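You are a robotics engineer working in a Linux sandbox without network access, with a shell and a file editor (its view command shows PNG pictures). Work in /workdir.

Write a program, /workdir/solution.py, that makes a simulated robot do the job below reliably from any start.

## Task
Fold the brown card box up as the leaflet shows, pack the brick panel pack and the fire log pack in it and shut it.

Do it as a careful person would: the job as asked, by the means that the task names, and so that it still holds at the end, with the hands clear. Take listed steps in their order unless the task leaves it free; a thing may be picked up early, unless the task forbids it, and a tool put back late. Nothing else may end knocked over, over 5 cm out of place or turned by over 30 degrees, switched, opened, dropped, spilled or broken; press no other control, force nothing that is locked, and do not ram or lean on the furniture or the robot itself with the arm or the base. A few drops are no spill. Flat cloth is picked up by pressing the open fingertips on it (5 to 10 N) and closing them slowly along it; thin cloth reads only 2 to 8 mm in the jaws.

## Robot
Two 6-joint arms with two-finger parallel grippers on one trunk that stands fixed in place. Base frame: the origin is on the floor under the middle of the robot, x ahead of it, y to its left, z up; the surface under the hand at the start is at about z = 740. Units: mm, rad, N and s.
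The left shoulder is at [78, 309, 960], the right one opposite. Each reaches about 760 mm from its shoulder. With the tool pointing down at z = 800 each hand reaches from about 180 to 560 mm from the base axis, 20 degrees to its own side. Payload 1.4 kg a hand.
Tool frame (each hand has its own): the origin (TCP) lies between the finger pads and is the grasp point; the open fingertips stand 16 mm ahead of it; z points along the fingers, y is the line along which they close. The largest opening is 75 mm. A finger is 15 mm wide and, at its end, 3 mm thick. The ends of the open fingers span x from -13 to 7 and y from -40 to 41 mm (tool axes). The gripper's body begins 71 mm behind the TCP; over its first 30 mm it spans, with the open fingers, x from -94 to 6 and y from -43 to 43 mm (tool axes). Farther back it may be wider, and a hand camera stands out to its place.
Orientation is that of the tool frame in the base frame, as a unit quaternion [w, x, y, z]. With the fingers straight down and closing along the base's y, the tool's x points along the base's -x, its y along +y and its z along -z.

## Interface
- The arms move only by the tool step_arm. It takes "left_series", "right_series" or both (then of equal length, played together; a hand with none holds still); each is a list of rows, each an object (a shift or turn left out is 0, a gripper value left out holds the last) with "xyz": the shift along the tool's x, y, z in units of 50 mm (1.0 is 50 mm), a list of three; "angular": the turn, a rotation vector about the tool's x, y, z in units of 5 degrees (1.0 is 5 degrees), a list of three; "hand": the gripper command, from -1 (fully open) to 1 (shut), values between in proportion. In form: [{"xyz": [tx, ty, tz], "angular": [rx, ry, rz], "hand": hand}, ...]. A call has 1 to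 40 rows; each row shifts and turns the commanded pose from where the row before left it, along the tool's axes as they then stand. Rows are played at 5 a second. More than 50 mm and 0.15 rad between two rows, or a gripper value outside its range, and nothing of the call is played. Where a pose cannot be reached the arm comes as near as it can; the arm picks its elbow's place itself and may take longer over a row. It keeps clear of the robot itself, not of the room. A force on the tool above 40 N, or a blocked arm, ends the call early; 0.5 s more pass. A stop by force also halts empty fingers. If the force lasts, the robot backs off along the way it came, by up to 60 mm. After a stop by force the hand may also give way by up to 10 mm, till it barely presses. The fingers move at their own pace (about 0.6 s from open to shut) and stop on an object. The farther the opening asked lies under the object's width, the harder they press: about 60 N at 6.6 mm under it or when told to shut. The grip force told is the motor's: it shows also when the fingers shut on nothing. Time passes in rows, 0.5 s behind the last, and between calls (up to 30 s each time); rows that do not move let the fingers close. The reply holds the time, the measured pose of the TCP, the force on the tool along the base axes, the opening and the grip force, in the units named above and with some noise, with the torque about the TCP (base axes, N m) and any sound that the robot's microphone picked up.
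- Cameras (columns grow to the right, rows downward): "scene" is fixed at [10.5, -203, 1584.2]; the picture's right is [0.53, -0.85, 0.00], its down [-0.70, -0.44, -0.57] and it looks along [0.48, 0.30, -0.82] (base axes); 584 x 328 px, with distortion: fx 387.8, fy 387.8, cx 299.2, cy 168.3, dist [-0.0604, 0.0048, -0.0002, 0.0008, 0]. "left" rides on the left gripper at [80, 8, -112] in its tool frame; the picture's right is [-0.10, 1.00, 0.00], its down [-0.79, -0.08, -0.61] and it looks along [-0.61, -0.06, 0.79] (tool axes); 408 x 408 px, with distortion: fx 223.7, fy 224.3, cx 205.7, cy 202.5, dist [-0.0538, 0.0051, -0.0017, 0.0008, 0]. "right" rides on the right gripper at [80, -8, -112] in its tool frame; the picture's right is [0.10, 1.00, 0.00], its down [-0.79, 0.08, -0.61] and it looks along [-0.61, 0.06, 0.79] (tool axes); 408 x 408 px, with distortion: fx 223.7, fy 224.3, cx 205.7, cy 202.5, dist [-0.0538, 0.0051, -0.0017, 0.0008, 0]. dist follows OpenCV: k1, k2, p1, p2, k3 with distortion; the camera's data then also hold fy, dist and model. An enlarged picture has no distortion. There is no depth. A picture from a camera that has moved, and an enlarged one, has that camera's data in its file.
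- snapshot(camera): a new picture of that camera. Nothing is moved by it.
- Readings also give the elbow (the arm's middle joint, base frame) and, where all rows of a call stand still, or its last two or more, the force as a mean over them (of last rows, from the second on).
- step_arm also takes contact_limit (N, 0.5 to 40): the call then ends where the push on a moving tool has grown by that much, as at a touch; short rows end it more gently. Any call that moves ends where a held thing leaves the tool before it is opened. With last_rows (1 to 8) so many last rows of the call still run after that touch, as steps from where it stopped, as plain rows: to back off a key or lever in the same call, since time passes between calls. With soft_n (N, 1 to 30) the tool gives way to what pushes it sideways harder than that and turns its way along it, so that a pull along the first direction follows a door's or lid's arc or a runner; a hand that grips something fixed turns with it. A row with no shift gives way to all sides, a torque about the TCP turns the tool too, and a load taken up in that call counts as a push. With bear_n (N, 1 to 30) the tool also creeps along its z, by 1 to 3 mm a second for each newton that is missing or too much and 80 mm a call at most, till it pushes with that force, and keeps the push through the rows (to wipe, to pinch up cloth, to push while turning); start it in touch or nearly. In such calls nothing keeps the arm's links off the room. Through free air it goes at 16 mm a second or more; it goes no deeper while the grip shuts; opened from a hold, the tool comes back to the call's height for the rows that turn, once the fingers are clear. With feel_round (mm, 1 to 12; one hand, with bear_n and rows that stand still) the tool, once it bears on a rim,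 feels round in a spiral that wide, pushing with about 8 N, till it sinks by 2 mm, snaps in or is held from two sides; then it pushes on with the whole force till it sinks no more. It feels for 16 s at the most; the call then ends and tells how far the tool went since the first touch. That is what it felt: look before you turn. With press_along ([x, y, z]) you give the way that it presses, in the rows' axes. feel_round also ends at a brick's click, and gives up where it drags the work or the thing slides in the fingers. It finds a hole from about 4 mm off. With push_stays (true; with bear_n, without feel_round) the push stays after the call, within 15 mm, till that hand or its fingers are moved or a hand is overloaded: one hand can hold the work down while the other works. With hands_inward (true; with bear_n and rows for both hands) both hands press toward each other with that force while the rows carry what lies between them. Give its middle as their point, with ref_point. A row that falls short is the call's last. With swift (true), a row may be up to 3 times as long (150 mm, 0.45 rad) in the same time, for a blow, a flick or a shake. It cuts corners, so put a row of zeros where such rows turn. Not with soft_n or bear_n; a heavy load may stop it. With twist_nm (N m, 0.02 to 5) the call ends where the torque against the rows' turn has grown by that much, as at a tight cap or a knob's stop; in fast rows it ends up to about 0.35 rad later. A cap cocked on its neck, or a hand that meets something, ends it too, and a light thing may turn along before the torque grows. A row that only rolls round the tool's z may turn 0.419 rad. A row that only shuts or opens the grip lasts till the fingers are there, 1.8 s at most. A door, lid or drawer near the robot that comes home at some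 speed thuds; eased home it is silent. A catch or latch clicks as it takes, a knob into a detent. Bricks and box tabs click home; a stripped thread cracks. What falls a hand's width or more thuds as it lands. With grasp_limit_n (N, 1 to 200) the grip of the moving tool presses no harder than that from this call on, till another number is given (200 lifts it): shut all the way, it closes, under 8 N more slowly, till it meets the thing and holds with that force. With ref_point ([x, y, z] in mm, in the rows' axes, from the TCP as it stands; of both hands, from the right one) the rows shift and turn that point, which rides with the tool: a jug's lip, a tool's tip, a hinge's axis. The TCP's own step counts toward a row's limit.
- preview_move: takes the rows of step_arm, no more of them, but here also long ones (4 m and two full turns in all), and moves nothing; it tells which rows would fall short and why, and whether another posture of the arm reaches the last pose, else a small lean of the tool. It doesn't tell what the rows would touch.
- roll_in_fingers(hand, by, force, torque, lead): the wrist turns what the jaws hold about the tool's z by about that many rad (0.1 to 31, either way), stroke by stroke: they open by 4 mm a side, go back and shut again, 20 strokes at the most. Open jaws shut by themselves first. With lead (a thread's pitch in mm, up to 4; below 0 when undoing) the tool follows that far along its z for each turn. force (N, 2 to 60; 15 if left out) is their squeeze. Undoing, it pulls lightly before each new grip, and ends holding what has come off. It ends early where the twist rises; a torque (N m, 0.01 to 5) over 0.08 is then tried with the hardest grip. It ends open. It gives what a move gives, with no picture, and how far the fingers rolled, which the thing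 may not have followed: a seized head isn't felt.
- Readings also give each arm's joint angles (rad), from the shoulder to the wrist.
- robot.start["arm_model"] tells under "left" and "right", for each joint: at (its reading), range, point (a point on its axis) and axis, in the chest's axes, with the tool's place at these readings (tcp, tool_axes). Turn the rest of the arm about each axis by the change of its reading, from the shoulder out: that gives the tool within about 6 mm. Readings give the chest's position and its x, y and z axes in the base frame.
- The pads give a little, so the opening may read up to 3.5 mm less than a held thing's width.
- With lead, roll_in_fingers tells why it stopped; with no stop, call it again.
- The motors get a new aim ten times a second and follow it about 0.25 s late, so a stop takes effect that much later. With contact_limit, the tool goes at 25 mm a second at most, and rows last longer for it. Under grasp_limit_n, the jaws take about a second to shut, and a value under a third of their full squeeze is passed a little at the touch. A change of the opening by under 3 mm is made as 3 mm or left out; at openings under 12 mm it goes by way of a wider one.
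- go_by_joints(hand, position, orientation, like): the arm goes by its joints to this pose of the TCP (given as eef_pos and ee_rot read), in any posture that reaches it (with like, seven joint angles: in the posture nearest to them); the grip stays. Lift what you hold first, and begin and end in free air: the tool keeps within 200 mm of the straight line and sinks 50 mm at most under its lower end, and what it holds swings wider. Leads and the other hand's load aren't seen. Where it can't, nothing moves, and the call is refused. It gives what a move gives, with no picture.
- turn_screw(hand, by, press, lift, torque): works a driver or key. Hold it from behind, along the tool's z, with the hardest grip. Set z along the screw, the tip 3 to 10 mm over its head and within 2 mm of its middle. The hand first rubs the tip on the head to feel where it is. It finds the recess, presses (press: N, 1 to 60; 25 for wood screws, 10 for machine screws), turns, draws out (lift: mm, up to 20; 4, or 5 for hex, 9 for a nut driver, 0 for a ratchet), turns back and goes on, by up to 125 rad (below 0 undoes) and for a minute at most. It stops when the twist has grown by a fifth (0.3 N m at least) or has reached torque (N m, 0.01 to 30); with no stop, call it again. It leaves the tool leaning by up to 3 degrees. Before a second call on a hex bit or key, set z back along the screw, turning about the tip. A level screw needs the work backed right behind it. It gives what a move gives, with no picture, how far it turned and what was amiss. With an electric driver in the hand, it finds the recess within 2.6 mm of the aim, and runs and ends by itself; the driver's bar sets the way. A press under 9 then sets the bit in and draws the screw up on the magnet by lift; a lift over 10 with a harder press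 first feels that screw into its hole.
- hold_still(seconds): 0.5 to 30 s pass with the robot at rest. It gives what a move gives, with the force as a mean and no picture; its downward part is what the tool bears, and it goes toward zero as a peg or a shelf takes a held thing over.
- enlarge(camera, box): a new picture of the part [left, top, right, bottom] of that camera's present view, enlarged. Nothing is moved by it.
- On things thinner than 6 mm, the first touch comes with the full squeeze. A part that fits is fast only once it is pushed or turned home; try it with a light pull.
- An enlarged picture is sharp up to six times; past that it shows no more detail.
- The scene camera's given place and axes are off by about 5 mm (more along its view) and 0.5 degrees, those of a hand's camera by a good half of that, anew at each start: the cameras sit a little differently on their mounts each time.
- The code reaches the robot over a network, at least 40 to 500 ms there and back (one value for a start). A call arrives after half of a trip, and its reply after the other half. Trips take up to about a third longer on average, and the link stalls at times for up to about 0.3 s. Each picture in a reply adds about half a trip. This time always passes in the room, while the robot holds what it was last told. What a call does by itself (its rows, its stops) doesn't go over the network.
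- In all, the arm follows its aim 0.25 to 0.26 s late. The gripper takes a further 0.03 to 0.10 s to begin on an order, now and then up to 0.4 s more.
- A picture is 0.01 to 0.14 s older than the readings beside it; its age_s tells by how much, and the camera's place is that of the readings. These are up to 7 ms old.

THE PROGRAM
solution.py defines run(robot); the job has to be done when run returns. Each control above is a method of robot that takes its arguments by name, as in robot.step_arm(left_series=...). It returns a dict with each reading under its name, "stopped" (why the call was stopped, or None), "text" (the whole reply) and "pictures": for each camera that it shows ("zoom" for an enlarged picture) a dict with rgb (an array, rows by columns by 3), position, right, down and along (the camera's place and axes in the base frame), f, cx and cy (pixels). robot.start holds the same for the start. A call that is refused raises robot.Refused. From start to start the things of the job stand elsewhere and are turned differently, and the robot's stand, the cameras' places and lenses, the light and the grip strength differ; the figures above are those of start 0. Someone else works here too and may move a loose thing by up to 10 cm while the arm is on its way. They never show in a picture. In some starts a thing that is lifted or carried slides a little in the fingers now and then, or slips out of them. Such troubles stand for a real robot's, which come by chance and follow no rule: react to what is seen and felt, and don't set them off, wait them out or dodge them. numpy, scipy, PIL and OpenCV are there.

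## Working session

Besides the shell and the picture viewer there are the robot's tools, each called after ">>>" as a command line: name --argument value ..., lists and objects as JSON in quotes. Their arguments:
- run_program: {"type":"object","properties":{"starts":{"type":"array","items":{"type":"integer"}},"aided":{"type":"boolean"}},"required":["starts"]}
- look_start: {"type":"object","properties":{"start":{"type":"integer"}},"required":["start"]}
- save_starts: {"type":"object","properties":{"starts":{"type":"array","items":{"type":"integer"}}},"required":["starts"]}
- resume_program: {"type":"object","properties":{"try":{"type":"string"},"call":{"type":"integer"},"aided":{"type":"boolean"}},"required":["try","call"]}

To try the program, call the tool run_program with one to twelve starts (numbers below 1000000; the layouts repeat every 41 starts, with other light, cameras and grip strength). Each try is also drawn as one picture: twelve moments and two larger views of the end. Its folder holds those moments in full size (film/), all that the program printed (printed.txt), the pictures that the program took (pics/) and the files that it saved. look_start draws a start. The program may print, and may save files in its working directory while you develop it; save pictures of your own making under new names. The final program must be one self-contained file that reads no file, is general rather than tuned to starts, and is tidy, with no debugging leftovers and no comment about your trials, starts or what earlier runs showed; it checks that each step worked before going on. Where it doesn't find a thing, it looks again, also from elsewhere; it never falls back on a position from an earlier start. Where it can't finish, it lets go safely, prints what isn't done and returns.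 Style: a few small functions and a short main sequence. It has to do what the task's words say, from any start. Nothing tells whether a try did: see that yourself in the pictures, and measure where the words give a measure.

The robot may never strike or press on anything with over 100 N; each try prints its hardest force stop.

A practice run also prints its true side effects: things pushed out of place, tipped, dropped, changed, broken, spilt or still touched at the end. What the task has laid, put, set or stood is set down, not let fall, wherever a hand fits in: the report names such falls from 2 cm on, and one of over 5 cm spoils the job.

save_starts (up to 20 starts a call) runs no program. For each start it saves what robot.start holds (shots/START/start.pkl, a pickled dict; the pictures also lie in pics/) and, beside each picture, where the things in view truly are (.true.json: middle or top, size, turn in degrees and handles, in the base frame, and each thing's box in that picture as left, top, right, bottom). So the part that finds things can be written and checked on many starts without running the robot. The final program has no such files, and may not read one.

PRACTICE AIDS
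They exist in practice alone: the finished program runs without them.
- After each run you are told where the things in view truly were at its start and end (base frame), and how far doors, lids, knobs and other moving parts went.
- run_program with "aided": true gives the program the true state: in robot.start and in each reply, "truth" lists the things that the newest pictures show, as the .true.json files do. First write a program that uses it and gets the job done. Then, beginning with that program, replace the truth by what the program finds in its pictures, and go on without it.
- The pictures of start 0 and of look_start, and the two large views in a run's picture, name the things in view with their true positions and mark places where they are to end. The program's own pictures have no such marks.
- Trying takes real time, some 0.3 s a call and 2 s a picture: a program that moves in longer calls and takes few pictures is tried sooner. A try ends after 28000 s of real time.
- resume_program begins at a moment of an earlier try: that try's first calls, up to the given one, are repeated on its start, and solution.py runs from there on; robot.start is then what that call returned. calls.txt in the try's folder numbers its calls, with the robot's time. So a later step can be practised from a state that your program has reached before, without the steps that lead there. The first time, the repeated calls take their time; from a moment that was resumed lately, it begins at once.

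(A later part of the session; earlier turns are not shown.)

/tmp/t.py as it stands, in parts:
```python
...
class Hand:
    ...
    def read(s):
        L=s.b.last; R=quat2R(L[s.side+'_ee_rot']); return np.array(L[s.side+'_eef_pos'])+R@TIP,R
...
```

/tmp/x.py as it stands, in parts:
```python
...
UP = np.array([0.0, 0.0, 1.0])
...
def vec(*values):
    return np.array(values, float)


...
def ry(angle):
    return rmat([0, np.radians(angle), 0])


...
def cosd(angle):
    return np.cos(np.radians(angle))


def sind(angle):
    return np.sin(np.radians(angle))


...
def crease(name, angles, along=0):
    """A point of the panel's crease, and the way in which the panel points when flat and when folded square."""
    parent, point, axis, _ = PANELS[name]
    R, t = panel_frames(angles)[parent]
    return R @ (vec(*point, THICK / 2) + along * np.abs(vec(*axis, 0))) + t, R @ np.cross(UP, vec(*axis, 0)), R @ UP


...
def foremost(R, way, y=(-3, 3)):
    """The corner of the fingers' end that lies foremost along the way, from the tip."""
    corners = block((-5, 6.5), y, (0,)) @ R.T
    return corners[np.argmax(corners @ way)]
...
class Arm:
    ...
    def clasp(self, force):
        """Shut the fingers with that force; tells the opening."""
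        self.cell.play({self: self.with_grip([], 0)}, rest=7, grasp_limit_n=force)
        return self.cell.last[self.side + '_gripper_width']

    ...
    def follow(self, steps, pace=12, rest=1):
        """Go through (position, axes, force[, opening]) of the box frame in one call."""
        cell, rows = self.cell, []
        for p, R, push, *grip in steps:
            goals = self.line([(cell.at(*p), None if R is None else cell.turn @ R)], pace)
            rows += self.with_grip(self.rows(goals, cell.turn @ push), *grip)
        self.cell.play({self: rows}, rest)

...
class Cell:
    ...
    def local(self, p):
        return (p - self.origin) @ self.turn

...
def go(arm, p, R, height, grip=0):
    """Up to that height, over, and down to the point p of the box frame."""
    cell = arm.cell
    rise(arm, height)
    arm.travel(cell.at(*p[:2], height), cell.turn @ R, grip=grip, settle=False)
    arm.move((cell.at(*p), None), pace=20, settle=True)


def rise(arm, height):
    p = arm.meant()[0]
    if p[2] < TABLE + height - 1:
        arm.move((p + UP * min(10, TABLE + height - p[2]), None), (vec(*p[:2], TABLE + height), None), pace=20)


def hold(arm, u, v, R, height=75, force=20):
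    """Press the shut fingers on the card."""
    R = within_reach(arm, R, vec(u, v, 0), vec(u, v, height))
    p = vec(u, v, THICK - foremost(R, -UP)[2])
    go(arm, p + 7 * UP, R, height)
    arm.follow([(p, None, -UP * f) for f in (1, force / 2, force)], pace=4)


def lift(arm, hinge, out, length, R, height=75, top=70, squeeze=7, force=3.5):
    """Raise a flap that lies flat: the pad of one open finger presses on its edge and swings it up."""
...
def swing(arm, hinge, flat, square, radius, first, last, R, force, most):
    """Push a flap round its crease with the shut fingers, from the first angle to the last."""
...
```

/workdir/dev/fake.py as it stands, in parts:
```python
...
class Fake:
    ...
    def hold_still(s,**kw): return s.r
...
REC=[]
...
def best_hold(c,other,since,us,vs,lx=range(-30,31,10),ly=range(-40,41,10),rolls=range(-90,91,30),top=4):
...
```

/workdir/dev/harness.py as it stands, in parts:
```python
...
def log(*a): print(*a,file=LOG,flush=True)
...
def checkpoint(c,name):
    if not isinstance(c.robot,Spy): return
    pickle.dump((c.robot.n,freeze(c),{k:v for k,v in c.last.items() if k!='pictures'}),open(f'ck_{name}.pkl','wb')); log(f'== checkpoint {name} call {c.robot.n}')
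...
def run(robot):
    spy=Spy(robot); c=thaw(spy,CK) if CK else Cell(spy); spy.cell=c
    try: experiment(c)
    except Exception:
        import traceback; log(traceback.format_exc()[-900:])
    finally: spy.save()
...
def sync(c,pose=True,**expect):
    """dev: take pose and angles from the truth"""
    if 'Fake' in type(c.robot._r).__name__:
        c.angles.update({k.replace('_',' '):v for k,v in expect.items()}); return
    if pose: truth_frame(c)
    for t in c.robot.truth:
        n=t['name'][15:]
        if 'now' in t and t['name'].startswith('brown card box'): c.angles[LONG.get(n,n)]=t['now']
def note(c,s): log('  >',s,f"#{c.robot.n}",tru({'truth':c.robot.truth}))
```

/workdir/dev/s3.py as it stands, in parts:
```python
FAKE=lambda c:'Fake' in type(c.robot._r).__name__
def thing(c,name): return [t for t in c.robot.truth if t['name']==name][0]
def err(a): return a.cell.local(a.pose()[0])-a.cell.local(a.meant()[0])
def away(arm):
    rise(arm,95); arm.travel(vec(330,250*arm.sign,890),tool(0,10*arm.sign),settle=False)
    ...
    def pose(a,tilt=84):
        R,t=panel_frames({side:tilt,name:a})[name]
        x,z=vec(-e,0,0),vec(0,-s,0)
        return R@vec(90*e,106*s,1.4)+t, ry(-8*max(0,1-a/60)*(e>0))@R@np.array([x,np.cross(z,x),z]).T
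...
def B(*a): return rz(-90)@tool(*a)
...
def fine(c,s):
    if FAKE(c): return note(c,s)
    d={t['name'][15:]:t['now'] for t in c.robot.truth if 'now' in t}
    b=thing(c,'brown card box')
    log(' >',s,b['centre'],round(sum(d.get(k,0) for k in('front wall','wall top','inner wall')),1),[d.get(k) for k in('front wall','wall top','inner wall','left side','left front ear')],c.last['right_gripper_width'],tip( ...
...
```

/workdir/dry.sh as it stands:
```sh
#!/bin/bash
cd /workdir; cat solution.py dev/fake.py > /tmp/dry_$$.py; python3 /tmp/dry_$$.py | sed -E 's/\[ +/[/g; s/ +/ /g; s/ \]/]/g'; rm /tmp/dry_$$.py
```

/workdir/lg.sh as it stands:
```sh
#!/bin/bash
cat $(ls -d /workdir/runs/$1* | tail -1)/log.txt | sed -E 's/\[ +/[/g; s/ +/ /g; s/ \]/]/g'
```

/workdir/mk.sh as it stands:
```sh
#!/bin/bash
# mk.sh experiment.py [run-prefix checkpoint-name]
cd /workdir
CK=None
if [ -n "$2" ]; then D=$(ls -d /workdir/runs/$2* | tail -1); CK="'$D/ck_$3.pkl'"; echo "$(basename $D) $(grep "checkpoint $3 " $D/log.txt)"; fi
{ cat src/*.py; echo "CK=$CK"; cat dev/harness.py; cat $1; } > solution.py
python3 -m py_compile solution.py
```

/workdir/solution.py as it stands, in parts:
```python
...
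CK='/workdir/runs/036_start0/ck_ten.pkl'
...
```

```bash
cd /workdir && cat > dev/s4.py <<'EOF'
def press(c):
    L,R=c.arms; arm=R
    rise(arm,75); p=vec(-57.5,0,55); go(arm,p+6*UP,B(0,0,90),70)
    for f in (2,12,20,26):
        arm.follow([(p-2*UP,None,-UP*f)],pace=3,rest=2); fine(c,f'press {f} {c.local(arm.pose()[0])}')
    arm.follow([(p,None,-10*UP),(p,None,0*UP),(p+UP*12,None,0*UP)]); fine(c,'off'); rise(arm,90); away(arm); checkpoint(c,'front')
def flap(c,arm,name,along,length,R1,R2,last,H=None,r=34):
    h,f,q=crease(name,c.angles,along); n=len(REC) if FAKE(c) else 0
    if H: hold(c.arms[arm is c.left],*H,85); note(c,'hold')
    for _ in range(3):
        ok=lift(arm,h,f,length,R1,85); note(c,f'lift {ok}'); rise(arm,85); sync(c,**{name:35})
        if ok: break
    assert c.angles[name]>15
    go(arm,h+f*(length+10)+UP*8,R2,85)
    short=swing(arm,h,f,q,r,12,last,R2,3,8); note(c,f'over {short:.1f} e{err(arm)}'); c.last=c.robot.hold_still(seconds=8)
    swing(arm,h,f,q,r,last,85,R2,0,0); sync(c,**{name:95}); note(c,'rest'); rise(arm,85)
    if not H: best_hold(c,c.arms[arm is c.left],n,(130,160,190,220),(-55,-25,0,25,55),lx=range(-40,41,10),ly=range(-50,1,10),top=5)
def wings(c):
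    L,R=c.arms; sync(c)
    flap(c,L,'right wing',189,42.3,B(6,0,-90),B(8,0,-90),160)
    flap(c,L,'left wing',189,42.3,B(-6,0,-90),B(-12,0,-90),160)
    flap(c,L,'tuck',10,42.5,B(0,6,0),B(0,15,0),170)
def experiment(c):
    c.robot.verbose=False; L,R=c.arms
    stages={'stays':[press,wings],'front':[wings]}
    for f in stages[CK.split('ck_')[1][:-4]]: f(c)
EOF
./mk.sh "dev/s3.py dev/s4.py" 042 stays && time ./dry.sh
```

```text
042_start0 == checkpoint stays call 272
 > press 2 [-58.7 -0.3 53.3] {}
 > press 12 [-58.7 -0.3 53.3] {}
 > press 20 [-58.7 -0.3 53.3] {}
 > press 26 [-58.7 -0.3 53.3] {}
 > off {}
== checkpoint front call 287
 seat [0.1 -0. 0.] end r 42.3 a 70
 > lift True {}
 > over 0.4 e[1.1 -0.4 0.3] {'left-J6': 8}
 > rest {}
 HOLD right 130 55 (-20, 0, 90) [49. 23.] 34 69
 HOLD right 130 55 (-20, -10, 90) [49. 22.] 60 68
 HOLD right 160 55 (-20, -10, 90) [50. 22.] 38 69
 HOLD right 130 55 (-30, 0, 90) [64. 20.] 48 47
 HOLD right 160 55 (-30, 0, 90) [58. 20.] 25 48
 seat [0. 0. -0.] end r 42.5 a 70
 > lift True {}
 > over 0.4 e[-0.3 0.5 0.2] {}
 > rest {}
 HOLD right 130 -55 (20, -50, 0) [43. 4.] 58 94
 HOLD right 130 -55 (10, -50, 0) [34. 3.] 51 141
 HOLD right 160 -55 (10, -50, 0) [9. 3.] 25 142
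 HOLD right 130 -55 (10, -50, 30) [29. 3.] 29 161
 HOLD right 130 -55 (10, -40, 0) [18. 2.] 27 133
 seat [0. 0. -0.] end r 42.8 a 69
 > lift True {}
 > over 0.4 e[0.6 -0.1 0.3] {}
 > rest {}
 HOLD right 130 0 (-10, -30, 30) [21. 10.] 20 68
 HOLD right 130 0 (-10, -30, 0) [18. 10.] 41 69
 HOLD right 130 -55 (-20, -20, 0) [18. 10.] 40 101
 HOLD right 130 -25 (-10, -30, 0) [18. 10.] 57 93
 HOLD right 130 25 (0, -30, 30) [18. 11.] 21 65
real	2m24.219s
user	2m22.579s
sys	0m0.291s
```

```bash
cd /workdir && python3 - <<'EOF'
s=open('dev/s4.py').read()
s=s.replace("h,f,q=crease(name,c.angles,along); n=len(REC) if FAKE(c) else 0\n","h,f,q=crease(name,c.angles,along)\n    if not H: go(arm,h+f*length+60*UP,R1,85); n=len(REC)\n")
s=s.replace("""    flap(c,L,'right wing',189,42.3,B(6,0,-90),B(8,0,-90),160)
    flap(c,L,'left wing',189,42.3,B(-6,0,-90),B(-12,0,-90),160)
    flap(c,L,'tuck',10,42.5,B(0,6,0),B(0,15,0),170)
""","""    flap(c,L,'tuck',10,42.5,B(0,6,0),B(0,15,0),170)
    flap(c,L,'right wing',189,42.3,B(6,0,-90),B(8,0,-90),160)
    flap(c,L,'left wing',189,42.3,B(-6,0,-90),B(-12,0,-90),160)
    c.angles['left wing']=0; away(L)
    flap(c,R,'left wing',189,42.3,B(-6,-10,90),B(-12,-10,90),160)
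""").replace("ly=range(-50,1,10)","ly=range(-50,1,10) if arm is c.left else range(0,51,10)")
open('dev/s4.py','w').write(s)
EOF
./mk.sh "dev/s3.py dev/s4.py" 042 front && time ./dry.sh
```

```text
042_start0 == checkpoint front call 287
 seat [0. 0. -0.] end r 42.6 a 69
 > lift True {}
 > over 0.4 e[0.6 -0.1 0.3] {}
 > rest {}
 HOLD right 130 0 (-10, -20, 0) [34. 17.] 66 71
 HOLD right 130 -25 (-20, -20, 0) [33. 19.] 68 71
 HOLD right 130 -25 (-10, -20, 0) [34. 16.] 67 95
 HOLD right 130 55 (-10, -10, -30) [31. 14.] 52 20
 HOLD right 130 25 (-20, -10, -30) [26. 17.] 54 26
 seat [0.1 -0. 0.] end r 42.3 a 70
 > lift True {}
 > over 0.4 e[1.2 -0.4 0.3] {'left-J6': 8}
 > rest {}
 HOLD right 130 55 (-20, 0, 90) [49. 24.] 34 69
 HOLD right 130 55 (-20, -10, 90) [49. 23.] 60 68
 HOLD right 160 55 (-20, -10, 90) [50. 23.] 38 69
 HOLD right 130 55 (-30, 0, 90) [64. 21.] 48 47
 HOLD right 160 55 (-20, -20, 90) [49. 20.] 61 68
 seat [0. 0. -0.] end r 42.5 a 70
 > lift True {}
 > over 0.4 e[-0.3 0.5 0.2] {}
 > rest {}
 HOLD right 130 -55 (0, -30, 60) [32. 10.] 43 173
 HOLD right 130 -55 (-10, -30, 60) [19. 10.] 25 151
 HOLD right 130 -55 (10, -30, 90) [41. 9.] 45 190
 HOLD right 160 -25 (10, -40, 60) [18. 10.] 42 158
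 HOLD right 130 -55 (10, -30, 60) [46. 8.] 58 131
 seat [-0. 0. -0.] end r 42.9 a 69
 > lift True {'hands': 1}
 > over 0.6 e[0.4 1.1 0.3] {'hands': 3}
 > rest {'hands': 10}
 HOLD left 220 0 (20, 50, 90) [31. 10.] 56 118
 HOLD left 220 -55 (-20, 50, 0) [15. 7.] 49 104
 HOLD left 220 -55 (10, 50, 0) [23. 7.] 40 98
 HOLD left 220 -55 (0, 50, 0) [13. 6.] 49 125
 HOLD left 220 25 (30, 50, 90) [27. 8.] 53 109
real	2m29.649s
user	2m27.698s
sys	0m0.202s
```

```bash
cd /workdir && python3 - <<'EOF'
s=open('dev/s4.py').read()
a=s.index("    flap(c,L,'tuck'"); b=s.index("def experiment")
s=s[:a]+"""    flap(c,L,'tuck',10,42.5,B(0,6,0),B(0,20,0),170,(145,-25,B(-10,-28,0))); away(L)
    flap(c,L,'left wing',189,42.3,B(-6,0,-90),B(-12,0,-90),160,(140,-55,B(10,-30,90))); away(L)
    flap(c,L,'right wing',189,42.3,B(6,0,-90),B(8,0,-90),160,(140,50,B(-20,-12,90))); away(L); away(R); checkpoint(c,'wings')
"""+s[b:]
open('dev/s4.py','w').write(s)
EOF
./mk.sh "dev/s3.py dev/s4.py" 042 stays && time ./dry.sh
```

```text
042_start0 == checkpoint stays call 272
 > press 2 [-58.7 -0.3 53.3] {}
 > press 12 [-58.7 -0.3 53.3] {}
 > press 20 [-58.7 -0.3 53.3] {}
 > press 26 [-58.7 -0.3 53.3] {}
 > off {}
== checkpoint front call 287
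 > hold {'right-right back ear': 7}
 seat [0. 0. -0.] end r 42.8 a 69
 > lift True {'right-right back ear': 7}
 > over 0.4 e[0.6 -0.1 0.3] {'right-right back ear': 7}
 > rest {'right-right back ear': 7}
 > hold {'right-right back ear': 7, 'rightcam-right side': 1}
 seat [0. 0. -0.] end r 42.5 a 70
 > lift True {'rightcam-right side': 3}
 > over 0.4 e[-0.3 0.5 0.2] {'rightcam-right side': 3}
 > rest {'rightcam-right side': 3}
 > hold {'rightcam-right side': 3}
 seat [0.1 -0. 0.] end r 42.3 a 70
 > lift True {}
 > over 0.4 e[1.1 -0.4 0.3] {'left-J6': 8}
 > rest {}
== checkpoint wings call 356
real	0m12.387s
user	0m12.060s
sys	0m0.303s
```

```bash
cd /workdir && sed -i 's/(145,-25,B(-10,-28,0))/(145,-25,B(-10,-24,0))/; s/(140,-55,B(10,-30,90))/(140,-55,B(12,-22,90))/' dev/s4.py && ./mk.sh "dev/s3.py dev/s4.py" 042 stays && ./dry.sh | grep -v seat
```

```text
042_start0 == checkpoint stays call 272
 > press 2 [-58.7 -0.3 53.3] {}
 > press 12 [-58.7 -0.3 53.3] {}
 > press 20 [-58.7 -0.3 53.3] {}
 > press 26 [-58.7 -0.3 53.3] {}
 > off {}
== checkpoint front call 287
 > hold {}
 > lift True {}
 > over 0.4 e[0.6 -0.1 0.3] {}
 > rest {}
 > hold {'rightcam-right side': 4}
 > lift True {'rightcam-right side': 4}
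 > over 0.4 e[-0.3 0.5 0.2] {'hands': 28, 'rightcam-right side': 4}
 > rest {'rightcam-right side': 4}
 > hold {'rightcam-right side': 4}
 > lift True {}
 > over 0.4 e[1.1 -0.4 0.3] {'left-J6': 8}
 > rest {}
== checkpoint wings call 356
```

```bash
cd /workdir && for h in "140,-55,B(12,-12,90)" "150,-58,B(16,-14,90)" "150,-58,B(16,-20,60)"; do sed -E "s/160,\(140,-55,B\([-0-9,]+\)\)/160,($h)/" dev/s4.py > /tmp/s4x.py; ./mk.sh "dev/s3.py /tmp/s4x.py" 042 front >/dev/null; echo $h; ./dry.sh | grep -v seat | sed -n 5,8p; done
```

```text
140,-55,B(12,-12,90)
 > hold {}
 > lift True {'hands': 23}
 > over 0.4 e[-0.3 0.5 0.2] {'hands': 9}
 > rest {'hands': 29}
150,-58,B(16,-14,90)
 > hold {'rightcam-right side': 9}
 > lift True {'hands': 28, 'rightcam-right side': 9}
 > over 0.4 e[-0.3 0.5 0.2] {'hands': 16, 'rightcam-right side': 9}
 > rest {'rightcam-right side': 9}
150,-58,B(16,-20,60)
 > hold {}
 > lift True {}
 > over 0.4 e[-0.3 0.5 0.2] {}
 > rest {}
```

```bash
cd /workdir && sed -i -E "s/160,\(140,-55,B\([-0-9,]+\)\)/160,(150,-55,B(16,-20,60))/" dev/s4.py && ./mk.sh "dev/s3.py dev/s4.py" 042 stays
```

```text
042_start0 == checkpoint stays call 272
```

>>> resume_program --try "042_start0" --call 272 --aided true

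```text
start 0: the program ran to its end; ended at 819 s after 110 calls; force stops 0; side effects: none; picture: runs/043_start0/film.png
truly, at the start (base frame, mm): brown card box middle [400.0, 26.0, 741.0], turned -66.0 degrees; brick panel pack middle [437.0, -188.0, 748.0], turned -82.0 degrees; brown card box inside top [402.0, 27.0, 743.0], turned -66.0 degrees; fire log pack middle [567.0, -209.0, 748.0], turned -74.0 degrees; brass tie rod middle [555.0, -309.0, 836.0], turned 90.0 degrees; brown card box right front ear middle [359.0, -103.0, 741.0], turned to -0.0 degrees (shut 90.0, open 0.0); brown card box right side middle [441.0, -67.0, 741.0], turned to -0.0 degrees (shut 90.0, open 0.0); stair tread middle [532.0, -420.0, 773.0], turned 96.0 degrees; brown card box inner wall middle [265.0, -32.0, 741.0], turned to -0.0 degrees (shut 90.0, open 0.0); brown card box wall top middle [292.0, -21.0, 741.0], turned to -0.0 degrees (shut 90.0, open 0.0); stair tread middle [653.0, -307.0, 773.0], turned 84.0 degrees; brown card box front wall middle [318.0, -10.0, 741.0], turned to -0.0 degrees (shut 90.0, open 0.0); brown card box right back ear middle [523.0, -31.0, 741.0], turned to 0.0 degrees (shut 90.0, open 0.0); brown card box left back ear middle [441.0, 156.0, 741.0], turned to 0.0 degrees (shut 90.0, open 0.0); brown card box left lid wing middle [526.0, 181.0, 741.0], turned to 0.0 degrees (shut 90.0, open 0.0); brown card box back wall middle [483.0, 62.0, 741.0], turned to -0.0 degrees (shut 90.0, open 0.0)
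truly, at the end (base frame, mm): brown card box middle [379.0, -54.0, 742.0], turned 0.0 degrees; brick panel pack middle [343.0, -398.0, 748.0], turned 180.0 degrees; brown card box inside top [379.0, -52.0, 743.0], turned 0.0 degrees; fire log pack middle [567.0, -209.0, 748.0], turned -74.0 degrees; brown card box lid flap middle [381.0, 175.0, 762.0], turned to 102.1 degrees (shut 90.0, open 0.0); brown card box wall top middle [379.0, -115.0, 793.0], turned to 89.0 degrees (shut 90.0, open 0.0); brown card box left lid wing middle [310.0, 124.0, 760.0], turned to 94.6 degrees (shut 90.0, open 0.0); brown card box front wall middle [379.0, -118.0, 767.0], turned to 89.4 degrees (shut 90.0, open 0.0); brown card box inner wall middle [379.0, -111.0, 767.0], turned to 90.2 degrees (shut 90.0, open 0.0); brown card box lid middle [380.0, 120.0, 742.0], turned to 0.0 degrees (shut 90.0, open 0.0); brown card box right lid wing middle [448.0, 123.0, 760.0], turned to 102.3 degrees (shut 90.0, open 0.0); brass tie rod middle [555.0, -309.0, 836.0], turned 90.0 degrees; brown card box left side middle [303.0, -53.0, 767.0], turned to 89.1 degrees (shut 90.0, open 0.0); brown card box right side middle [456.0, -54.0, 767.0], turned to 89.1 degrees (shut 90.0, open 0.0); brown card box back wall middle [380.0, 36.0, 742.0], turned to -0.0 degrees (shut 90.0, open 0.0); brown card box left back ear middle [331.0, 10.0, 767.0], turned to 83.1 degrees (shut 90.0, open 0.0)
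truly, parts that move: brown card box right front ear turns from 90 (shut) to 0 (open) degrees: -0 at the start, -0 to -0 on the way, -0 at the end; brown card box right side turns from 90 (shut) to 0 (open) degrees: -0 at the start, -0 to 89.2 on the way, 89.1 at the end; brown card box inner wall turns from 90 (shut) to 0 (open) degrees: -0 at the start, -0 to 101 on the way, 90.2 at the end; brown card box wall top turns from 90 (shut) to 0 (open) degrees: -0 at the start, -0 to 89 on the way, 89 at the end; brown card box front wall turns from 90 (shut) to 0 (open) degrees: -0 at the start, -0 to 90.4 on the way, 89.4 at the end; brown card box right back ear turns from 90 (shut) to 0 (open) degrees: 0 at the start, 0 to 85.2 on the way, 84.9 at the end; brown card box left back ear turns from 90 (shut) to 0 (open) degrees: 0 at the start, 0 to 83.4 on the way, 83.1 at the end; brown card box left lid wing turns from 90 (shut) to 0 (open) degrees: 0 at the start, 0 to 162.7 on the way, 94.6 at the end
```

```bash
cd /workdir && ./lg.sh
```

```text
 > press 2 [-57.8 2.8 53.4] [381.0, -56.0, 742.0] 268.5 [89.5, 79.4, 99.6, 88.7, 89.6] 0.0 [-57.8 53.4]
 > press 12 [-57.6 3.8 51.8] [381.0, -56.0, 742.0] 268.6 [89.6, 79.4, 99.6, 88.7, 89.6] 0.0 [-57.6 51.8]
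 > press 20 [-57.3 3.6 50.9] [381.0, -56.0, 742.0] 268.7 [89.6, 85.3, 93.8, 88.9, 89.6] 0.0 [-57.3 50.9]
 > press 26 [-58.3 5.6 47.7] [381.0, -56.0, 742.0] 268.9 [89.7, 89.0, 90.2, 89.1, 89.6] 0.0 [-58.3 47.7]
 > off [381.0, -56.0, 742.0] 268.6 [89.4, 89.0, 90.2, 89.2, 89.6] 0.0 [-56.6 68.9]
== checkpoint front call 285
 > hold #292 box(381,-56,742;89) FW=89 IW=90 LB=83 LF=90 LS=89 RB=85 RS=89 WT=89
 seat [-3. -1. 0.6] end r 43.3 a 61
 > lift True #301 box(381,-57,742;89) FW=89 IW=90 LB=83 LF=90 LS=89 RB=85 RS=89 TF=55 WT=89
 > over -0.2 e[2.3 -1. -0.6] #306 box(381,-57,742;89) FW=89 IW=90 LB=83 LF=90 LS=89 RB=85 RS=89 TF=169 WT=89
 > rest #308 box(381,-57,742;89) FW=89 IW=90 LB=83 LF=90 LS=89 RB=85 RS=89 TF=102 WT=89
 > hold #319 box(381,-57,742;89) FW=89 IW=90 LB=83 LF=90 LS=89 RB=85 RS=89 TF=102 WT=89
 seat [-0.4 -0.8 2.] end r 44.6 a 110
 > lift False #330 box(379,-56,742;88) FW=89 IW=90 LB=83 LF=90 LS=89 LW=9 RB=85 RS=89 TF=102 WT=89
 seat [2. -1.8 1.8] end r 37.1 a 78
 > lift True #340 box(379,-56,742;88) FW=89 IW=90 LB=83 LF=90 LS=89 LW=80 RB=85 RS=89 TF=102 WT=89
 > over 0.4 e[-2.1 5.2 -1.5] #347 box(379,-56,742;88) FW=89 IW=90 LB=83 LF=90 LS=89 LW=162 RB=85 RS=89 TF=102 WT=89
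 > rest #349 box(379,-56,742;88) FW=89 IW=90 LB=83 LF=90 LS=89 LW=97 RB=85 RS=89 TF=102 WT=89
 > hold #358 box(379,-56,742;88) FW=89 IW=90 LB=83 LF=90 LS=89 LW=98 RB=85 RS=89 TF=102 WT=89
 seat [-2. 4.9 -0.8] end r 38.1 a 55
 > lift True #367 box(380,-54,742;90) FW=89 IW=90 LB=83 LF=90 LS=89 LW=99 RB=85 RS=89 RW=45 TF=102 WT=89
 > over -6.9 e[1.6 -0.9 -7.7] #375 box(380,-54,742;90) FW=89 IW=90 LB=83 LF=90 LS=89 LW=99 RB=85 RS=89 RW=170 TF=102 WT=89
 > rest #377 box(380,-54,742;90) FW=89 IW=90 LB=83 LF=90 LS=89 LW=99 RB=85 RS=89 RW=102 TF=102 WT=89
== checkpoint wings call 382
```

```bash
cd /workdir && cat > dev/s5.py <<'EOF'
def lidlog(c,s):
    if FAKE(c): return note(c,s)
    d={t['name'][15:]:t['now'] for t in c.robot.truth if 'now' in t}; b=thing(c,'brown card box')
    log(' >',s,b['centre'],b['tilt'],[d.get(k) for k in('back wall','lid','lid flap','left lid wing','right lid wing')],c.local(c.left.pose()[0]),c.local(c.right.pose()[0]))
def on_wall(c):
    R=c.right; A=B(0,-25,0); p=vec(-61,0,53.6)-foremost(A,-UP)*[1,0,1]
    go(R,p+6*UP,A,90); R.follow([(p,None,-UP*f) for f in (1,7,14)],pace=4); lidlog(c,'held')
def raise_lid(c):
    L,R=c.arms; sync(c); on_wall(c)
    def pose(a): return vec(64,0,1.4)+ry(-a)@vec(128,70,20),ry(-a)@B(0,22,-90)
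    go(L,*pose(0),90,grip=40); w=L.clasp(15); lidlog(c,f'pinch {w}')
    L.follow([(*pose(a),0*UP) for a in range(5,56,5)],pace=20,rest=15); sync(c,False,back=55); lidlog(c,'55')
    L.follow([(*pose(a),0*UP) for a in range(50,29,-5)],pace=20); L.run([L.goal],grip=30,rest=2); sync(c,False,back=27); rise(L,170); lidlog(c,'rest')
    go(L,vec(245,0,45),B(0,28,0),170); checkpoint(c,'ajar'); push_lid(c)
def push_lid(c):
    L,R=c.arms; A=B(0,28,0)
    for seg,b in (([(205,70),(170,92)],45),([(135,98),(108,85)],65),([(85,62),(68,45)],90)):
        L.follow([(vec(u,0,z),A,vec(-1.5,0,0)) for u,z in seg]); sync(c,False,back=b); lidlog(c,seg[-1])
    L.follow([(vec(68,0,45),A,vec(-4,0,0))],rest=20); lidlog(c,'wall'); checkpoint(c,'upright'); shut(c)
def shut(c):
    L,R=c.arms; A=B(0,28,0)
    def on(l,r,f):
        n=vec(-cosd(l),0,-sind(l)); return vec(64,0,52.2)+r*vec(-sind(l),0,cosd(l))-n*(1.4+foremost(A,n)@n),A,n*f
    for seg in ([(10,20,2),(25,55,2),(35,80,2)],[(45,85,2),(55,82,2)],[(65,76,2)],[(72,72,2)],[(80,70,2)],[(90,70,3)],[(90,70,8)]):
        L.follow([on(*x) for x in seg],pace=8,rest=2); sync(c,False,lid=seg[-1][0]); lidlog(c,seg[-1])
    away(R); checkpoint(c,'down')
    L.follow([on(90,70,8)],rest=30); lidlog(c,'pressed')
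    L.follow([on(90,70,0),on(75,70,0),on(50,70,0)],pace=5); lidlog(c,'off'); rise(L,190); away(L); lidlog(c,'end')
def experiment(c):
    c.robot.verbose=False; L,R=c.arms
    stages={'wings':[raise_lid],'ajar':[push_lid],'upright':[shut]}
    for f in stages[CK.split('ck_')[1][:-4]]: f(c)
EOF
./mk.sh "dev/s3.py dev/s4.py dev/s5.py" 043 wings && ./dry.sh
```

```text
043_start0 == checkpoint wings call 382
 > held {}
 > pinch 0.0 {}
Traceback (most recent call last):
 File "/tmp/dry_6666.py", line 687, in run
 try: experiment(c)
 ~~~~~~~~~~^^^
 File "/tmp/dry_6666.py", line 892, in experiment
 for f in stages[CK.split('ck_')[1][:-4]]: f(c)
 ~^^^
 File "/tmp/dry_6666.py", line 872, in raise_lid
 L.follow([(*pose(a),0*UP) for a in range(5,56,5)],pace=20,rest=15); sync(c,False,back=55); lidlog(c,'55')
 ~~~~~~~~^^^^^^^^^^^^^^^^^^^^^^^^^^^^^^^^^^^^^^^^^^^^^^^^^^^^^^^^^^
 File "/tmp/dry_6666.py", line 337, in follow
 goals = self.line([(cell.at(*p), None if R is None else cell.turn @ R)], pace)
 File "/tmp/dry_6666.py", line 238, in line
 raise Failed(f'the {self.side} arm cannot reach {np.round(p)}')
Failed: the left arm cannot reach [310. 67. 858.]
```

```bash
cd /workdir && sed -i 's/B(0,22,-90)/B(0,38,-90)/; s/range(5,56,5)/range(5,51,5)/; s/range(50,29,-5)/range(45,24,-5)/' dev/s5.py && ./mk.sh "dev/s3.py dev/s4.py dev/s5.py" 043 wings && ./dry.sh
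```

```text
043_start0 == checkpoint wings call 382
 > held {}
 > pinch 0.0 {}
 > 55 {}
 > rest {'left-tuck': 0, 'left-left wing': 0}
== checkpoint ajar call 398
 > (170, 92) {}
 > (108, 85) {'left-tuck': 0}
 > (68, 45) {'left-lid': 0, 'left-right wing': 1}
 > wall {'left-lid': 2}
== checkpoint upright call 402
 > (35, 80, 2) {'left-lid': 0, 'left-right wing': 1, 'left-tuck': 0}
 > (55, 82, 2) {}
 > (65, 76, 2) {}
 > (72, 72, 2) {}
 > (80, 70, 2) {}
 > (90, 70, 3) {}
 > (90, 70, 8) {}
== checkpoint down call 411
 > pressed {}
 > off {}
 > end {}
```

>>> resume_program --try "043_start0" --call 382 --aided true

```text
start 0: the program ran to its end; ended at 902 s after 33 calls; force stops 0; side effects: none; picture: runs/044_start0/film.png
truly, at the start (base frame, mm): brown card box middle [400.0, 26.0, 741.0], turned -66.0 degrees; brick panel pack middle [437.0, -188.0, 748.0], turned -82.0 degrees; brown card box inside top [402.0, 27.0, 743.0], turned -66.0 degrees; fire log pack middle [567.0, -209.0, 748.0], turned -74.0 degrees; brass tie rod middle [555.0, -309.0, 836.0], turned 90.0 degrees; brown card box right front ear middle [359.0, -103.0, 741.0], turned to -0.0 degrees (shut 90.0, open 0.0); brown card box right side middle [441.0, -67.0, 741.0], turned to -0.0 degrees (shut 90.0, open 0.0); stair tread middle [532.0, -420.0, 773.0], turned 96.0 degrees; brown card box inner wall middle [265.0, -32.0, 741.0], turned to -0.0 degrees (shut 90.0, open 0.0); brown card box wall top middle [292.0, -21.0, 741.0], turned to -0.0 degrees (shut 90.0, open 0.0); stair tread middle [653.0, -307.0, 773.0], turned 84.0 degrees; brown card box front wall middle [318.0, -10.0, 741.0], turned to -0.0 degrees (shut 90.0, open 0.0); brown card box right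 back ear middle [523.0, -31.0, 741.0], turned to 0.0 degrees (shut 90.0, open 0.0); brown card box left back ear middle [441.0, 156.0, 741.0], turned to 0.0 degrees (shut 90.0, open 0.0); brown card box left lid wing middle [526.0, 181.0, 741.0], turned to 0.0 degrees (shut 90.0, open 0.0); brown card box back wall middle [483.0, 62.0, 741.0], turned to -0.0 degrees (shut 90.0, open 0.0)
truly, at the end (base frame, mm): brown card box middle [380.0, -54.0, 742.0], turned 0.0 degrees; brick panel pack middle [343.0, -398.0, 748.0], turned 180.0 degrees; brown card box inside top [380.0, -53.0, 743.0], turned 0.0 degrees; fire log pack middle [567.0, -209.0, 748.0], turned -74.0 degrees; brown card box lid flap middle [381.0, 165.0, 799.0], turned to 102.3 degrees (shut 90.0, open 0.0); brown card box left lid wing middle [309.0, 116.0, 785.0], turned to 89.7 degrees (shut 90.0, open 0.0); brown card box wall top middle [379.0, -115.0, 793.0], turned to 89.1 degrees (shut 90.0, open 0.0); brown card box lid middle [381.0, 117.0, 766.0], turned to 0.1 degrees (shut 90.0, open 0.0); brown card box front wall middle [379.0, -119.0, 767.0], turned to 89.4 degrees (shut 90.0, open 0.0); brown card box inner wall middle [379.0, -111.0, 767.0], turned to 90.1 degrees (shut 90.0, open 0.0); brown card box right lid wing middle [449.0, 115.0, 785.0], turned to 102.2 degrees (shut 90.0, open 0.0); brass tie rod middle [555.0, -309.0, 836.0], turned 90.0 degrees; brown card box left side middle [303.0, -54.0, 767.0], turned to 89.2 degrees (shut 90.0, open 0.0); brown card box back wall middle [380.0, 35.0, 747.0], turned to 12.9 degrees (shut 90.0, open 0.0); brown card box right side middle [456.0, -55.0, 767.0], turned to 89.2 degrees (shut 90.0, open 0.0); brown card box left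 back ear middle [331.0, 10.0, 767.0], turned to 83.6 degrees (shut 90.0, open 0.0)
truly, parts that move: brown card box right front ear turns from 90 (shut) to 0 (open) degrees: -0 at the start, -0 to -0 on the way, -0 at the end; brown card box right side turns from 90 (shut) to 0 (open) degrees: -0 at the start, -0 to 89.2 on the way, 89.2 at the end; brown card box inner wall turns from 90 (shut) to 0 (open) degrees: -0 at the start, -0 to 99.7 on the way, 90.1 at the end; brown card box wall top turns from 90 (shut) to 0 (open) degrees: -0 at the start, -0 to 89.1 on the way, 89.1 at the end; brown card box front wall turns from 90 (shut) to 0 (open) degrees: -0 at the start, -0 to 90.5 on the way, 89.4 at the end; brown card box right back ear turns from 90 (shut) to 0 (open) degrees: 0 at the start, 0 to 84.9 on the way, 84.8 at the end; brown card box left back ear turns from 90 (shut) to 0 (open) degrees: 0 at the start, 0 to 84.6 on the way, 83.6 at the end; brown card box left lid wing turns from 90 (shut) to 0 (open) degrees: 0 at the start, 0 to 162.7 on the way, 89.7 at the end
```

```bash
cd /workdir && ./lg.sh
```

```text
 > held [379.0, -54.0, 742.0] 0 [-0.0, 0.0, 102.1, 94.6, None] [305.4 51.4 147.1] [-61.6 1.1 51.2]
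 > pinch 2.4 [380.0, -54.0, 742.0] 0 [-0.0, -0.0, 94.7, 90.2, 102.2] [191.8 70.8 22.8] [-61.2 1.5 50.9]
 > 55 [380.0, -54.0, 745.0] 3 [35.1, 13.0, 94.7, 89.6, 102.2] [136.8 70.5 112.8] [-62.8 1.4 50.9]
 > rest [380.0, -54.0, 742.0] 0 [11.5, -0.4, 94.7, 89.7, None] [171.7 70.6 169.6] [-61.4 1.6 51.]
== checkpoint ajar call 398
 > (170, 92) [380.0, -54.0, 741.0] 0 [12.9, 0.2, 102.5, 89.7, 102.2] [166.6 0.5 91.3] [-61.4 1.6 51.]
 > (108, 85) [380.0, -54.0, 741.0] 0 [12.9, 0.2, None, 89.7, 102.2] [103.5 1. 87.8] [-61.4 1.6 51.]
 > (68, 45) [380.0, -54.0, 741.0] 0 [12.9, 0.2, None, 89.7, 102.2] [63.1 1. 48.6] [-61.4 1.6 51.]
 > wall [380.0, -54.0, 741.0] 0 [12.9, 0.2, None, 89.7, 102.2] [52.1 -2.8 54.6] [-61.4 1.6 51.]
== checkpoint upright call 402
 > (35, 80, 2) [380.0, -54.0, 741.0] 0 [12.9, 0.2, None, 89.7, 102.2] [17.8 0.5 119.4] [-61.4 1.6 51.]
 > (55, 82, 2) [380.0, -54.0, 741.0] 0 [12.9, 0.2, None, 89.7, 102.2] [-1.4 1.5 96.8] [-61.4 1.6 51.]
 > (65, 76, 2) [380.0, -54.0, 741.0] 0 [12.9, 0.2, None, 89.7, 102.2] [-3.4 -0.6 83.3] [-61.4 1.6 51.]
 > (72, 72, 2) [380.0, -54.0, 741.0] 0 [12.9, 0.2, None, 89.7, 102.2] [-1.7 1.1 72.4] [-61.2 1.6 51.]
 > (80, 70, 2) [380.0, -54.0, 741.0] 0 [12.9, 0.2, None, 89.7, 102.2] [-1.5 1.3 62.1] [-61.2 1.6 51.]
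 > (90, 70, 3) [380.0, -54.0, 741.0] 0 [12.9, 0.2, None, 89.7, 102.2] [3. 2.8 45.9] [-61.2 1.6 51.]
 > (90, 70, 8) [380.0, -54.0, 741.0] 0 [12.9, 0.2, None, 89.7, 102.2] [18.7 11.1 23.3] [-61.2 1.6 51.]
== checkpoint down call 411
 > pressed [380.0, -54.0, 742.0] 0 [12.9, 0.1, None, 89.7, 102.2] [19.4 13.4 21.9] [-196.8 48.6 153.1]
 > off [380.0, -54.0, 742.0] 0 [12.9, 0.1, None, 89.7, 102.2] [13.8 2.6 93.4] [-196.8 49.1 153.2]
 > end [380.0, -54.0, 742.0] 0 [12.9, 0.1, 102.3, 89.7, 102.2] [303.4 49.3 151.2] [-196.8 49.1 153.2]
```

```bash
cd /workdir && python3 - <<'EOF'
s=open('dev/s5.py').read()
s=s.replace("for seg,b in (([(205,70),(170,92)],45),","for seg,b in (([(245,9),(225,9),(218,25)],20),([(210,50),(196,72),(170,92)],45),")
open('dev/s5.py','w').write(s)
EOF
./mk.sh "dev/s3.py dev/s4.py dev/s5.py" 044 ajar
```

```text
044_start0 == checkpoint ajar call 398
```

>>> resume_program --try "044_start0" --call 398 --aided true

```text
start 0: the program ran to its end; ended at 904 s after 18 calls; force stops 0; side effects: none; picture: runs/045_start0/film.png
truly, at the start (base frame, mm): brown card box middle [400.0, 26.0, 741.0], turned -66.0 degrees; brick panel pack middle [437.0, -188.0, 748.0], turned -82.0 degrees; brown card box inside top [402.0, 27.0, 743.0], turned -66.0 degrees; fire log pack middle [567.0, -209.0, 748.0], turned -74.0 degrees; brass tie rod middle [555.0, -309.0, 836.0], turned 90.0 degrees; brown card box right front ear middle [359.0, -103.0, 741.0], turned to -0.0 degrees (shut 90.0, open 0.0); brown card box right side middle [441.0, -67.0, 741.0], turned to -0.0 degrees (shut 90.0, open 0.0); stair tread middle [532.0, -420.0, 773.0], turned 96.0 degrees; brown card box inner wall middle [265.0, -32.0, 741.0],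 turned to -0.0 degrees (shut 90.0, open 0.0); brown card box wall top middle [292.0, -21.0, 741.0], turned to -0.0 degrees (shut 90.0, open 0.0); stair tread middle [653.0, -307.0, 773.0], turned 84.0 degrees; brown card box front wall middle [318.0, -10.0, 741.0], turned to -0.0 degrees (shut 90.0, open 0.0); brown card box right back ear middle [523.0, -31.0, 741.0], turned to 0.0 degrees (shut 90.0, open 0.0); brown card box left back ear middle [441.0, 156.0, 741.0], turned to 0.0 degrees (shut 90.0, open 0.0); brown card box left lid wing middle [526.0, 181.0, 741.0], turned to 0.0 degrees (shut 90.0, open 0.0); brown card box back wall middle [483.0, 62.0, 741.0], turned to -0.0 degrees (shut 90.0, open 0.0)
truly, at the end (base frame, mm): brown card box middle [376.0, -128.0, 742.0], turned -1.0 degrees; brick panel pack middle [343.0, -398.0, 748.0], turned 180.0 degrees; brown card box inside top [376.0, -126.0, 743.0], turned -1.0 degrees; fire log pack middle [567.0, -209.0, 748.0], turned -74.0 degrees; brown card box wall top middle [376.0, -189.0, 792.0], turned to 91.2 degrees (shut 90.0, open 0.0); brown card box front wall middle [376.0, -192.0, 767.0], turned to 89.4 degrees (shut 90.0, open 0.0); brown card box inner wall middle [376.0, -185.0, 767.0], turned to 88.0 degrees (shut 90.0, open 0.0); brown card box left side middle [300.0, -127.0, 767.0], turned to 89.4 degrees (shut 90.0, open 0.0); brown card box lid flap middle [377.0, -62.0, 917.0], turned to -9.3 degrees (shut 90.0, open 0.0); brown card box left lid wing middle [305.0, -65.0, 837.0], turned to 89.7 degrees (shut 90.0, open 0.0); brown card box lid middle [377.0, -47.0, 839.0], turned to 51.8 degrees (shut 90.0, open 0.0); brown card box right side middle [453.0, -129.0, 767.0],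 turned to 89.4 degrees (shut 90.0, open 0.0); brown card box right lid wing middle [445.0, -66.0, 838.0], turned to 102.0 degrees (shut 90.0, open 0.0); brown card box left back ear middle [329.0, -65.0, 767.0], turned to 86.8 degrees (shut 90.0, open 0.0); brass tie rod middle [555.0, -309.0, 836.0], turned 90.0 degrees; brown card box right back ear middle [425.0, -66.0, 767.0], turned to 86.8 degrees (shut 90.0, open 0.0)
truly, parts that move: brown card box right front ear turns from 90 (shut) to 0 (open) degrees: -0 at the start, -0 to -0 on the way, -0 at the end; brown card box right side turns from 90 (shut) to 0 (open) degrees: -0 at the start, -0 to 89.4 on the way, 89.4 at the end; brown card box inner wall turns from 90 (shut) to 0 (open) degrees: -0 at the start, -0 to 88 on the way, 88 at the end; brown card box wall top turns from 90 (shut) to 0 (open) degrees: -0 at the start, -0 to 91.2 on the way, 91.2 at the end; brown card box front wall turns from 90 (shut) to 0 (open) degrees: -0 at the start, -0 to 90.5 on the way, 89.4 at the end; brown card box right back ear turns from 90 (shut) to 0 (open) degrees: 0 at the start, 0 to 112.4 on the way, 86.8 at the end; brown card box left back ear turns from 90 (shut) to 0 (open) degrees: 0 at the start, 0 to 112.2 on the way, 86.8 at the end; brown card box left lid wing turns from 90 (shut) to 0 (open) degrees: 0 at the start, 0 to 94.6 on the way, 89.7 at the end
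```

```bash
cd /workdir && ./lg.sh
```

```text
 > (218, 25) [380.0, -54.0, 741.0] 0 [14.2, -0.5, 94.7, 89.7, 102.2] [222.7 -1. 22.7] [-61.4 1.6 51.]
 > (170, 92) [380.0, -55.0, 742.0] 0 [37.0, 12.1, 94.7, 89.7, 102.2] [174.6 -1.4 90.] [-61.1 1.2 51.]
 > (108, 85) [380.0, -55.0, 742.0] 0 [63.2, 10.9, 94.7, 89.7, 102.2] [106.9 1.4 86.7] [-61.1 1.2 51.]
 > (68, 45) [380.0, -55.0, 741.0] 0 [88.3, 0.8, 95.0, 89.7, 102.1] [66.5 0.5 51.9] [-61.1 1.2 51.]
 > wall [380.0, -55.0, 742.0] 0 [90.5, 0.8, 95.0, 89.7, 102.1] [63.6 -0.6 53.5] [-61.1 1.2 51.]
== checkpoint upright call 403
 > (35, 80, 2) [380.0, -60.0, 766.0] 23 [90.5, 7.8, 95.0, 89.7, 102.1] [22. 1.6 119.3] [-79.6 1.4 48.8]
 > (55, 82, 2) [380.0, -62.0, 770.0] 26 [90.7, 17.3, 97.7, 89.7, 102.1] [9.6 1.5 119.9] [-83.4 1.3 47.5]
 > (65, 76, 2) [380.0, -62.0, 769.0] 26 [91.3, 16.8, 97.3, 89.7, 102.1] [9.5 1.6 117.6] [-83.1 1.4 47.7]
 > (72, 72, 2) [379.0, -62.0, 749.0] 7 [91.3, 34.6, 47.1, 89.7, 102.1] [30.8 2.9 85.3] [-72.3 1.8 51.1]
 > (80, 70, 2) [378.0, -67.0, 741.0] 0 [91.2, 44.3, 56.1, 89.7, 102.1] [32. 4.7 69.2] [-71. 2.1 51.3]
 > (90, 70, 3) [378.0, -67.0, 741.0] 0 [91.2, 44.3, 56.1, 89.7, 102.1] [32. 4.7 67.9] [-71. 2.1 51.3]
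 > (90, 70, 8) [378.0, -67.0, 741.0] 0 [91.2, 44.3, 56.1, 89.7, 102.1] [31.6 5.2 67.] [-71. 2.1 51.3]
== checkpoint down call 412
 > pressed [376.0, -84.0, 741.0] 0 [90.5, 88.6, -18.1, 89.7, 102.1] [10.7 4.7 53.5] [-195.7 47.4 153.9]
 > off [376.0, -128.0, 742.0] 0 [52.1, 51.9, -9.3, 89.7, 102.0] [11.4 1.3 95.6] [-195.8 47.4 153.9]
 > end [376.0, -128.0, 742.0] 0 [52.0, 51.8, -9.3, 89.7, 102.0] [304. 48.3 150.6] [-195.8 48. 153.5]
```

```bash
cd /workdir && python3 - <<'EOF'
s=open('dev/s5.py').read()
a=s.index("def shut(c)"); b=s.index("def experiment")
s=s[:a]+'''def shut(c):
    L,R=c.arms; A=B(0,28,0)
    L.follow([(vec(u,0,z),A,0*UP) for u,z in ((70,45),(110,50),(160,65),(185,95))]); sync(c,False,back=50); lidlog(c,'back'); checkpoint(c,'preset'); shut2(c)
def shut2(c):
    L,R=c.arms; A=B(0,28,0)
    def on(b,l,r,f):
        t=b+l; n=vec(-sind(t),0,cosd(t)); return vec(64+51*cosd(b)+r*cosd(t),0,1.4+51*sind(b)+r*sind(t))-n*(1.4+foremost(A,n)@n),A,n*f
    for seg in ([(50,0,100,0),(60,10,100,.5),(70,20,100,.5)],[(80,35,100,1)],[(87,50,98,1)],0,[(88,60,97,1)],[(87,66,95,1)],[(86,72,93,1)],[(86,80,93,1.5)],[(88,90,93,2)],[(90,90,93,8)]):
        if not seg: away(R); continue
        L.follow([on(*x) for x in seg],pace=8,rest=2); sync(c,False,back=seg[-1][0],lid=seg[-1][1]); lidlog(c,seg[-1])
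    checkpoint(c,'down')
    L.follow([on(90,90,93,8)],rest=30); lidlog(c,'pressed')
    L.follow([on(90,90,93,0),on(90,80,93,0),on(90,65,93,0)],pace=5); lidlog(c,'off'); L.follow([on(80,40,93,0)],pace=5);  rise(L,190); away(L); lidlog(c,'end')
'''+s[b:].replace("'upright':[shut]","'upright':[shut],'preset':[shut2]")
open('dev/s5.py','w').write(s)
EOF
./mk.sh "dev/s3.py dev/s4.py dev/s5.py" 045 upright; ./dry.sh
```

```text
045_start0 == checkpoint upright call 403
 > back {'left-lid': 1}
== checkpoint preset call 404
 > (70, 20, 100, 0.5) {}
 > (80, 35, 100, 1) {}
 > (87, 50, 98, 1) {'left-lid': 9}
 > (88, 60, 97, 1) {}
 > (87, 66, 95, 1) {}
 > (86, 72, 93, 1) {}
 > (86, 80, 93, 1.5) {}
 > (88, 90, 93, 2) {}
 > (90, 90, 93, 8) {}
== checkpoint down call 415
 > pressed {}
 > off {}
 > end {}
```

>>> resume_program --try "045_start0" --call 403 --aided true

```text
start 0: the program ran to its end; ended at 916 s after 17 calls; force stops 0; side effects: none; picture: runs/046_start0/film.png
truly, at the start (base frame, mm): brown card box middle [400.0, 26.0, 741.0], turned -66.0 degrees; brick panel pack middle [437.0, -188.0, 748.0], turned -82.0 degrees; brown card box inside top [402.0, 27.0, 743.0], turned -66.0 degrees; fire log pack middle [567.0, -209.0, 748.0], turned -74.0 degrees; brass tie rod middle [555.0, -309.0, 836.0], turned 90.0 degrees; brown card box right front ear middle [359.0, -103.0, 741.0], turned to -0.0 degrees (shut 90.0, open 0.0); brown card box right side middle [441.0, -67.0, 741.0], turned to -0.0 degrees (shut 90.0, open 0.0); stair tread middle [532.0, -420.0, 773.0], turned 96.0 degrees; brown card box inner wall middle [265.0, -32.0, 741.0], turned to -0.0 degrees (shut 90.0, open 0.0); brown card box wall top middle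 [292.0, -21.0, 741.0], turned to -0.0 degrees (shut 90.0, open 0.0); stair tread middle [653.0, -307.0, 773.0], turned 84.0 degrees; brown card box front wall middle [318.0, -10.0, 741.0], turned to -0.0 degrees (shut 90.0, open 0.0); brown card box right back ear middle [523.0, -31.0, 741.0], turned to 0.0 degrees (shut 90.0, open 0.0); brown card box left back ear middle [441.0, 156.0, 741.0], turned to 0.0 degrees (shut 90.0, open 0.0); brown card box left lid wing middle [526.0, 181.0, 741.0], turned to 0.0 degrees (shut 90.0, open 0.0); brown card box back wall middle [483.0, 62.0, 741.0], turned to -0.0 degrees (shut 90.0, open 0.0)
truly, at the end (base frame, mm): brown card box middle [381.0, -115.0, 742.0], turned -1.0 degrees; brick panel pack middle [343.0, -398.0, 748.0], turned 180.0 degrees; brown card box inside top [381.0, -113.0, 743.0], turned -1.0 degrees; fire log pack middle [567.0, -209.0, 748.0], turned -74.0 degrees; brown card box wall top middle [381.0, -176.0, 793.0], turned to 89.6 degrees (shut 90.0, open 0.0); brown card box left front ear middle [333.0, -175.0, 767.0], turned to 89.6 degrees (shut 90.0, open 0.0); brown card box front wall middle [381.0, -179.0, 767.0], turned to 89.4 degrees (shut 90.0, open 0.0); brown card box inner wall middle [381.0, -172.0, 767.0], turned to 89.6 degrees (shut 90.0, open 0.0); brown card box right front ear middle [428.0, -176.0, 767.0], turned to 89.6 degrees (shut 90.0, open 0.0); brown card box left side middle [304.0, -114.0, 767.0], turned to 89.2 degrees (shut 90.0, open 0.0); brown card box lid flap middle [382.0, -37.0, 897.0], turned to 95.0 degrees (shut 90.0, open 0.0); brown card box left lid wing middle [310.0, -35.0, 843.0], turned to 89.7 degrees (shut 90.0, open 0.0); brown card box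 right side middle [458.0, -116.0, 767.0], turned to 89.2 degrees (shut 90.0, open 0.0); brass tie rod middle [555.0, -309.0, 836.0], turned 90.0 degrees; brown card box left back ear middle [333.0, -52.0, 767.0], turned to 86.5 degrees (shut 90.0, open 0.0); brown card box lid middle [382.0, -17.0, 840.0], turned to 39.0 degrees (shut 90.0, open 0.0)
truly, parts that move: brown card box right front ear turns from 90 (shut) to 0 (open) degrees: -0 at the start, -0 to 90.3 on the way, 89.6 at the end; brown card box right side turns from 90 (shut) to 0 (open) degrees: -0 at the start, -0 to 89.2 on the way, 89.2 at the end; brown card box inner wall turns from 90 (shut) to 0 (open) degrees: -0 at the start, -0 to 90.1 on the way, 89.6 at the end; brown card box wall top turns from 90 (shut) to 0 (open) degrees: -0 at the start, -0 to 89.6 on the way, 89.6 at the end; brown card box front wall turns from 90 (shut) to 0 (open) degrees: -0 at the start, -0 to 90.5 on the way, 89.4 at the end; brown card box right back ear turns from 90 (shut) to 0 (open) degrees: 0 at the start, 0 to 90.1 on the way, 86.5 at the end; brown card box left back ear turns from 90 (shut) to 0 (open) degrees: 0 at the start, 0 to 90.1 on the way, 86.5 at the end; brown card box left lid wing turns from 90 (shut) to 0 (open) degrees: 0 at the start, 0 to 89.7 on the way, 89.7 at the end
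```

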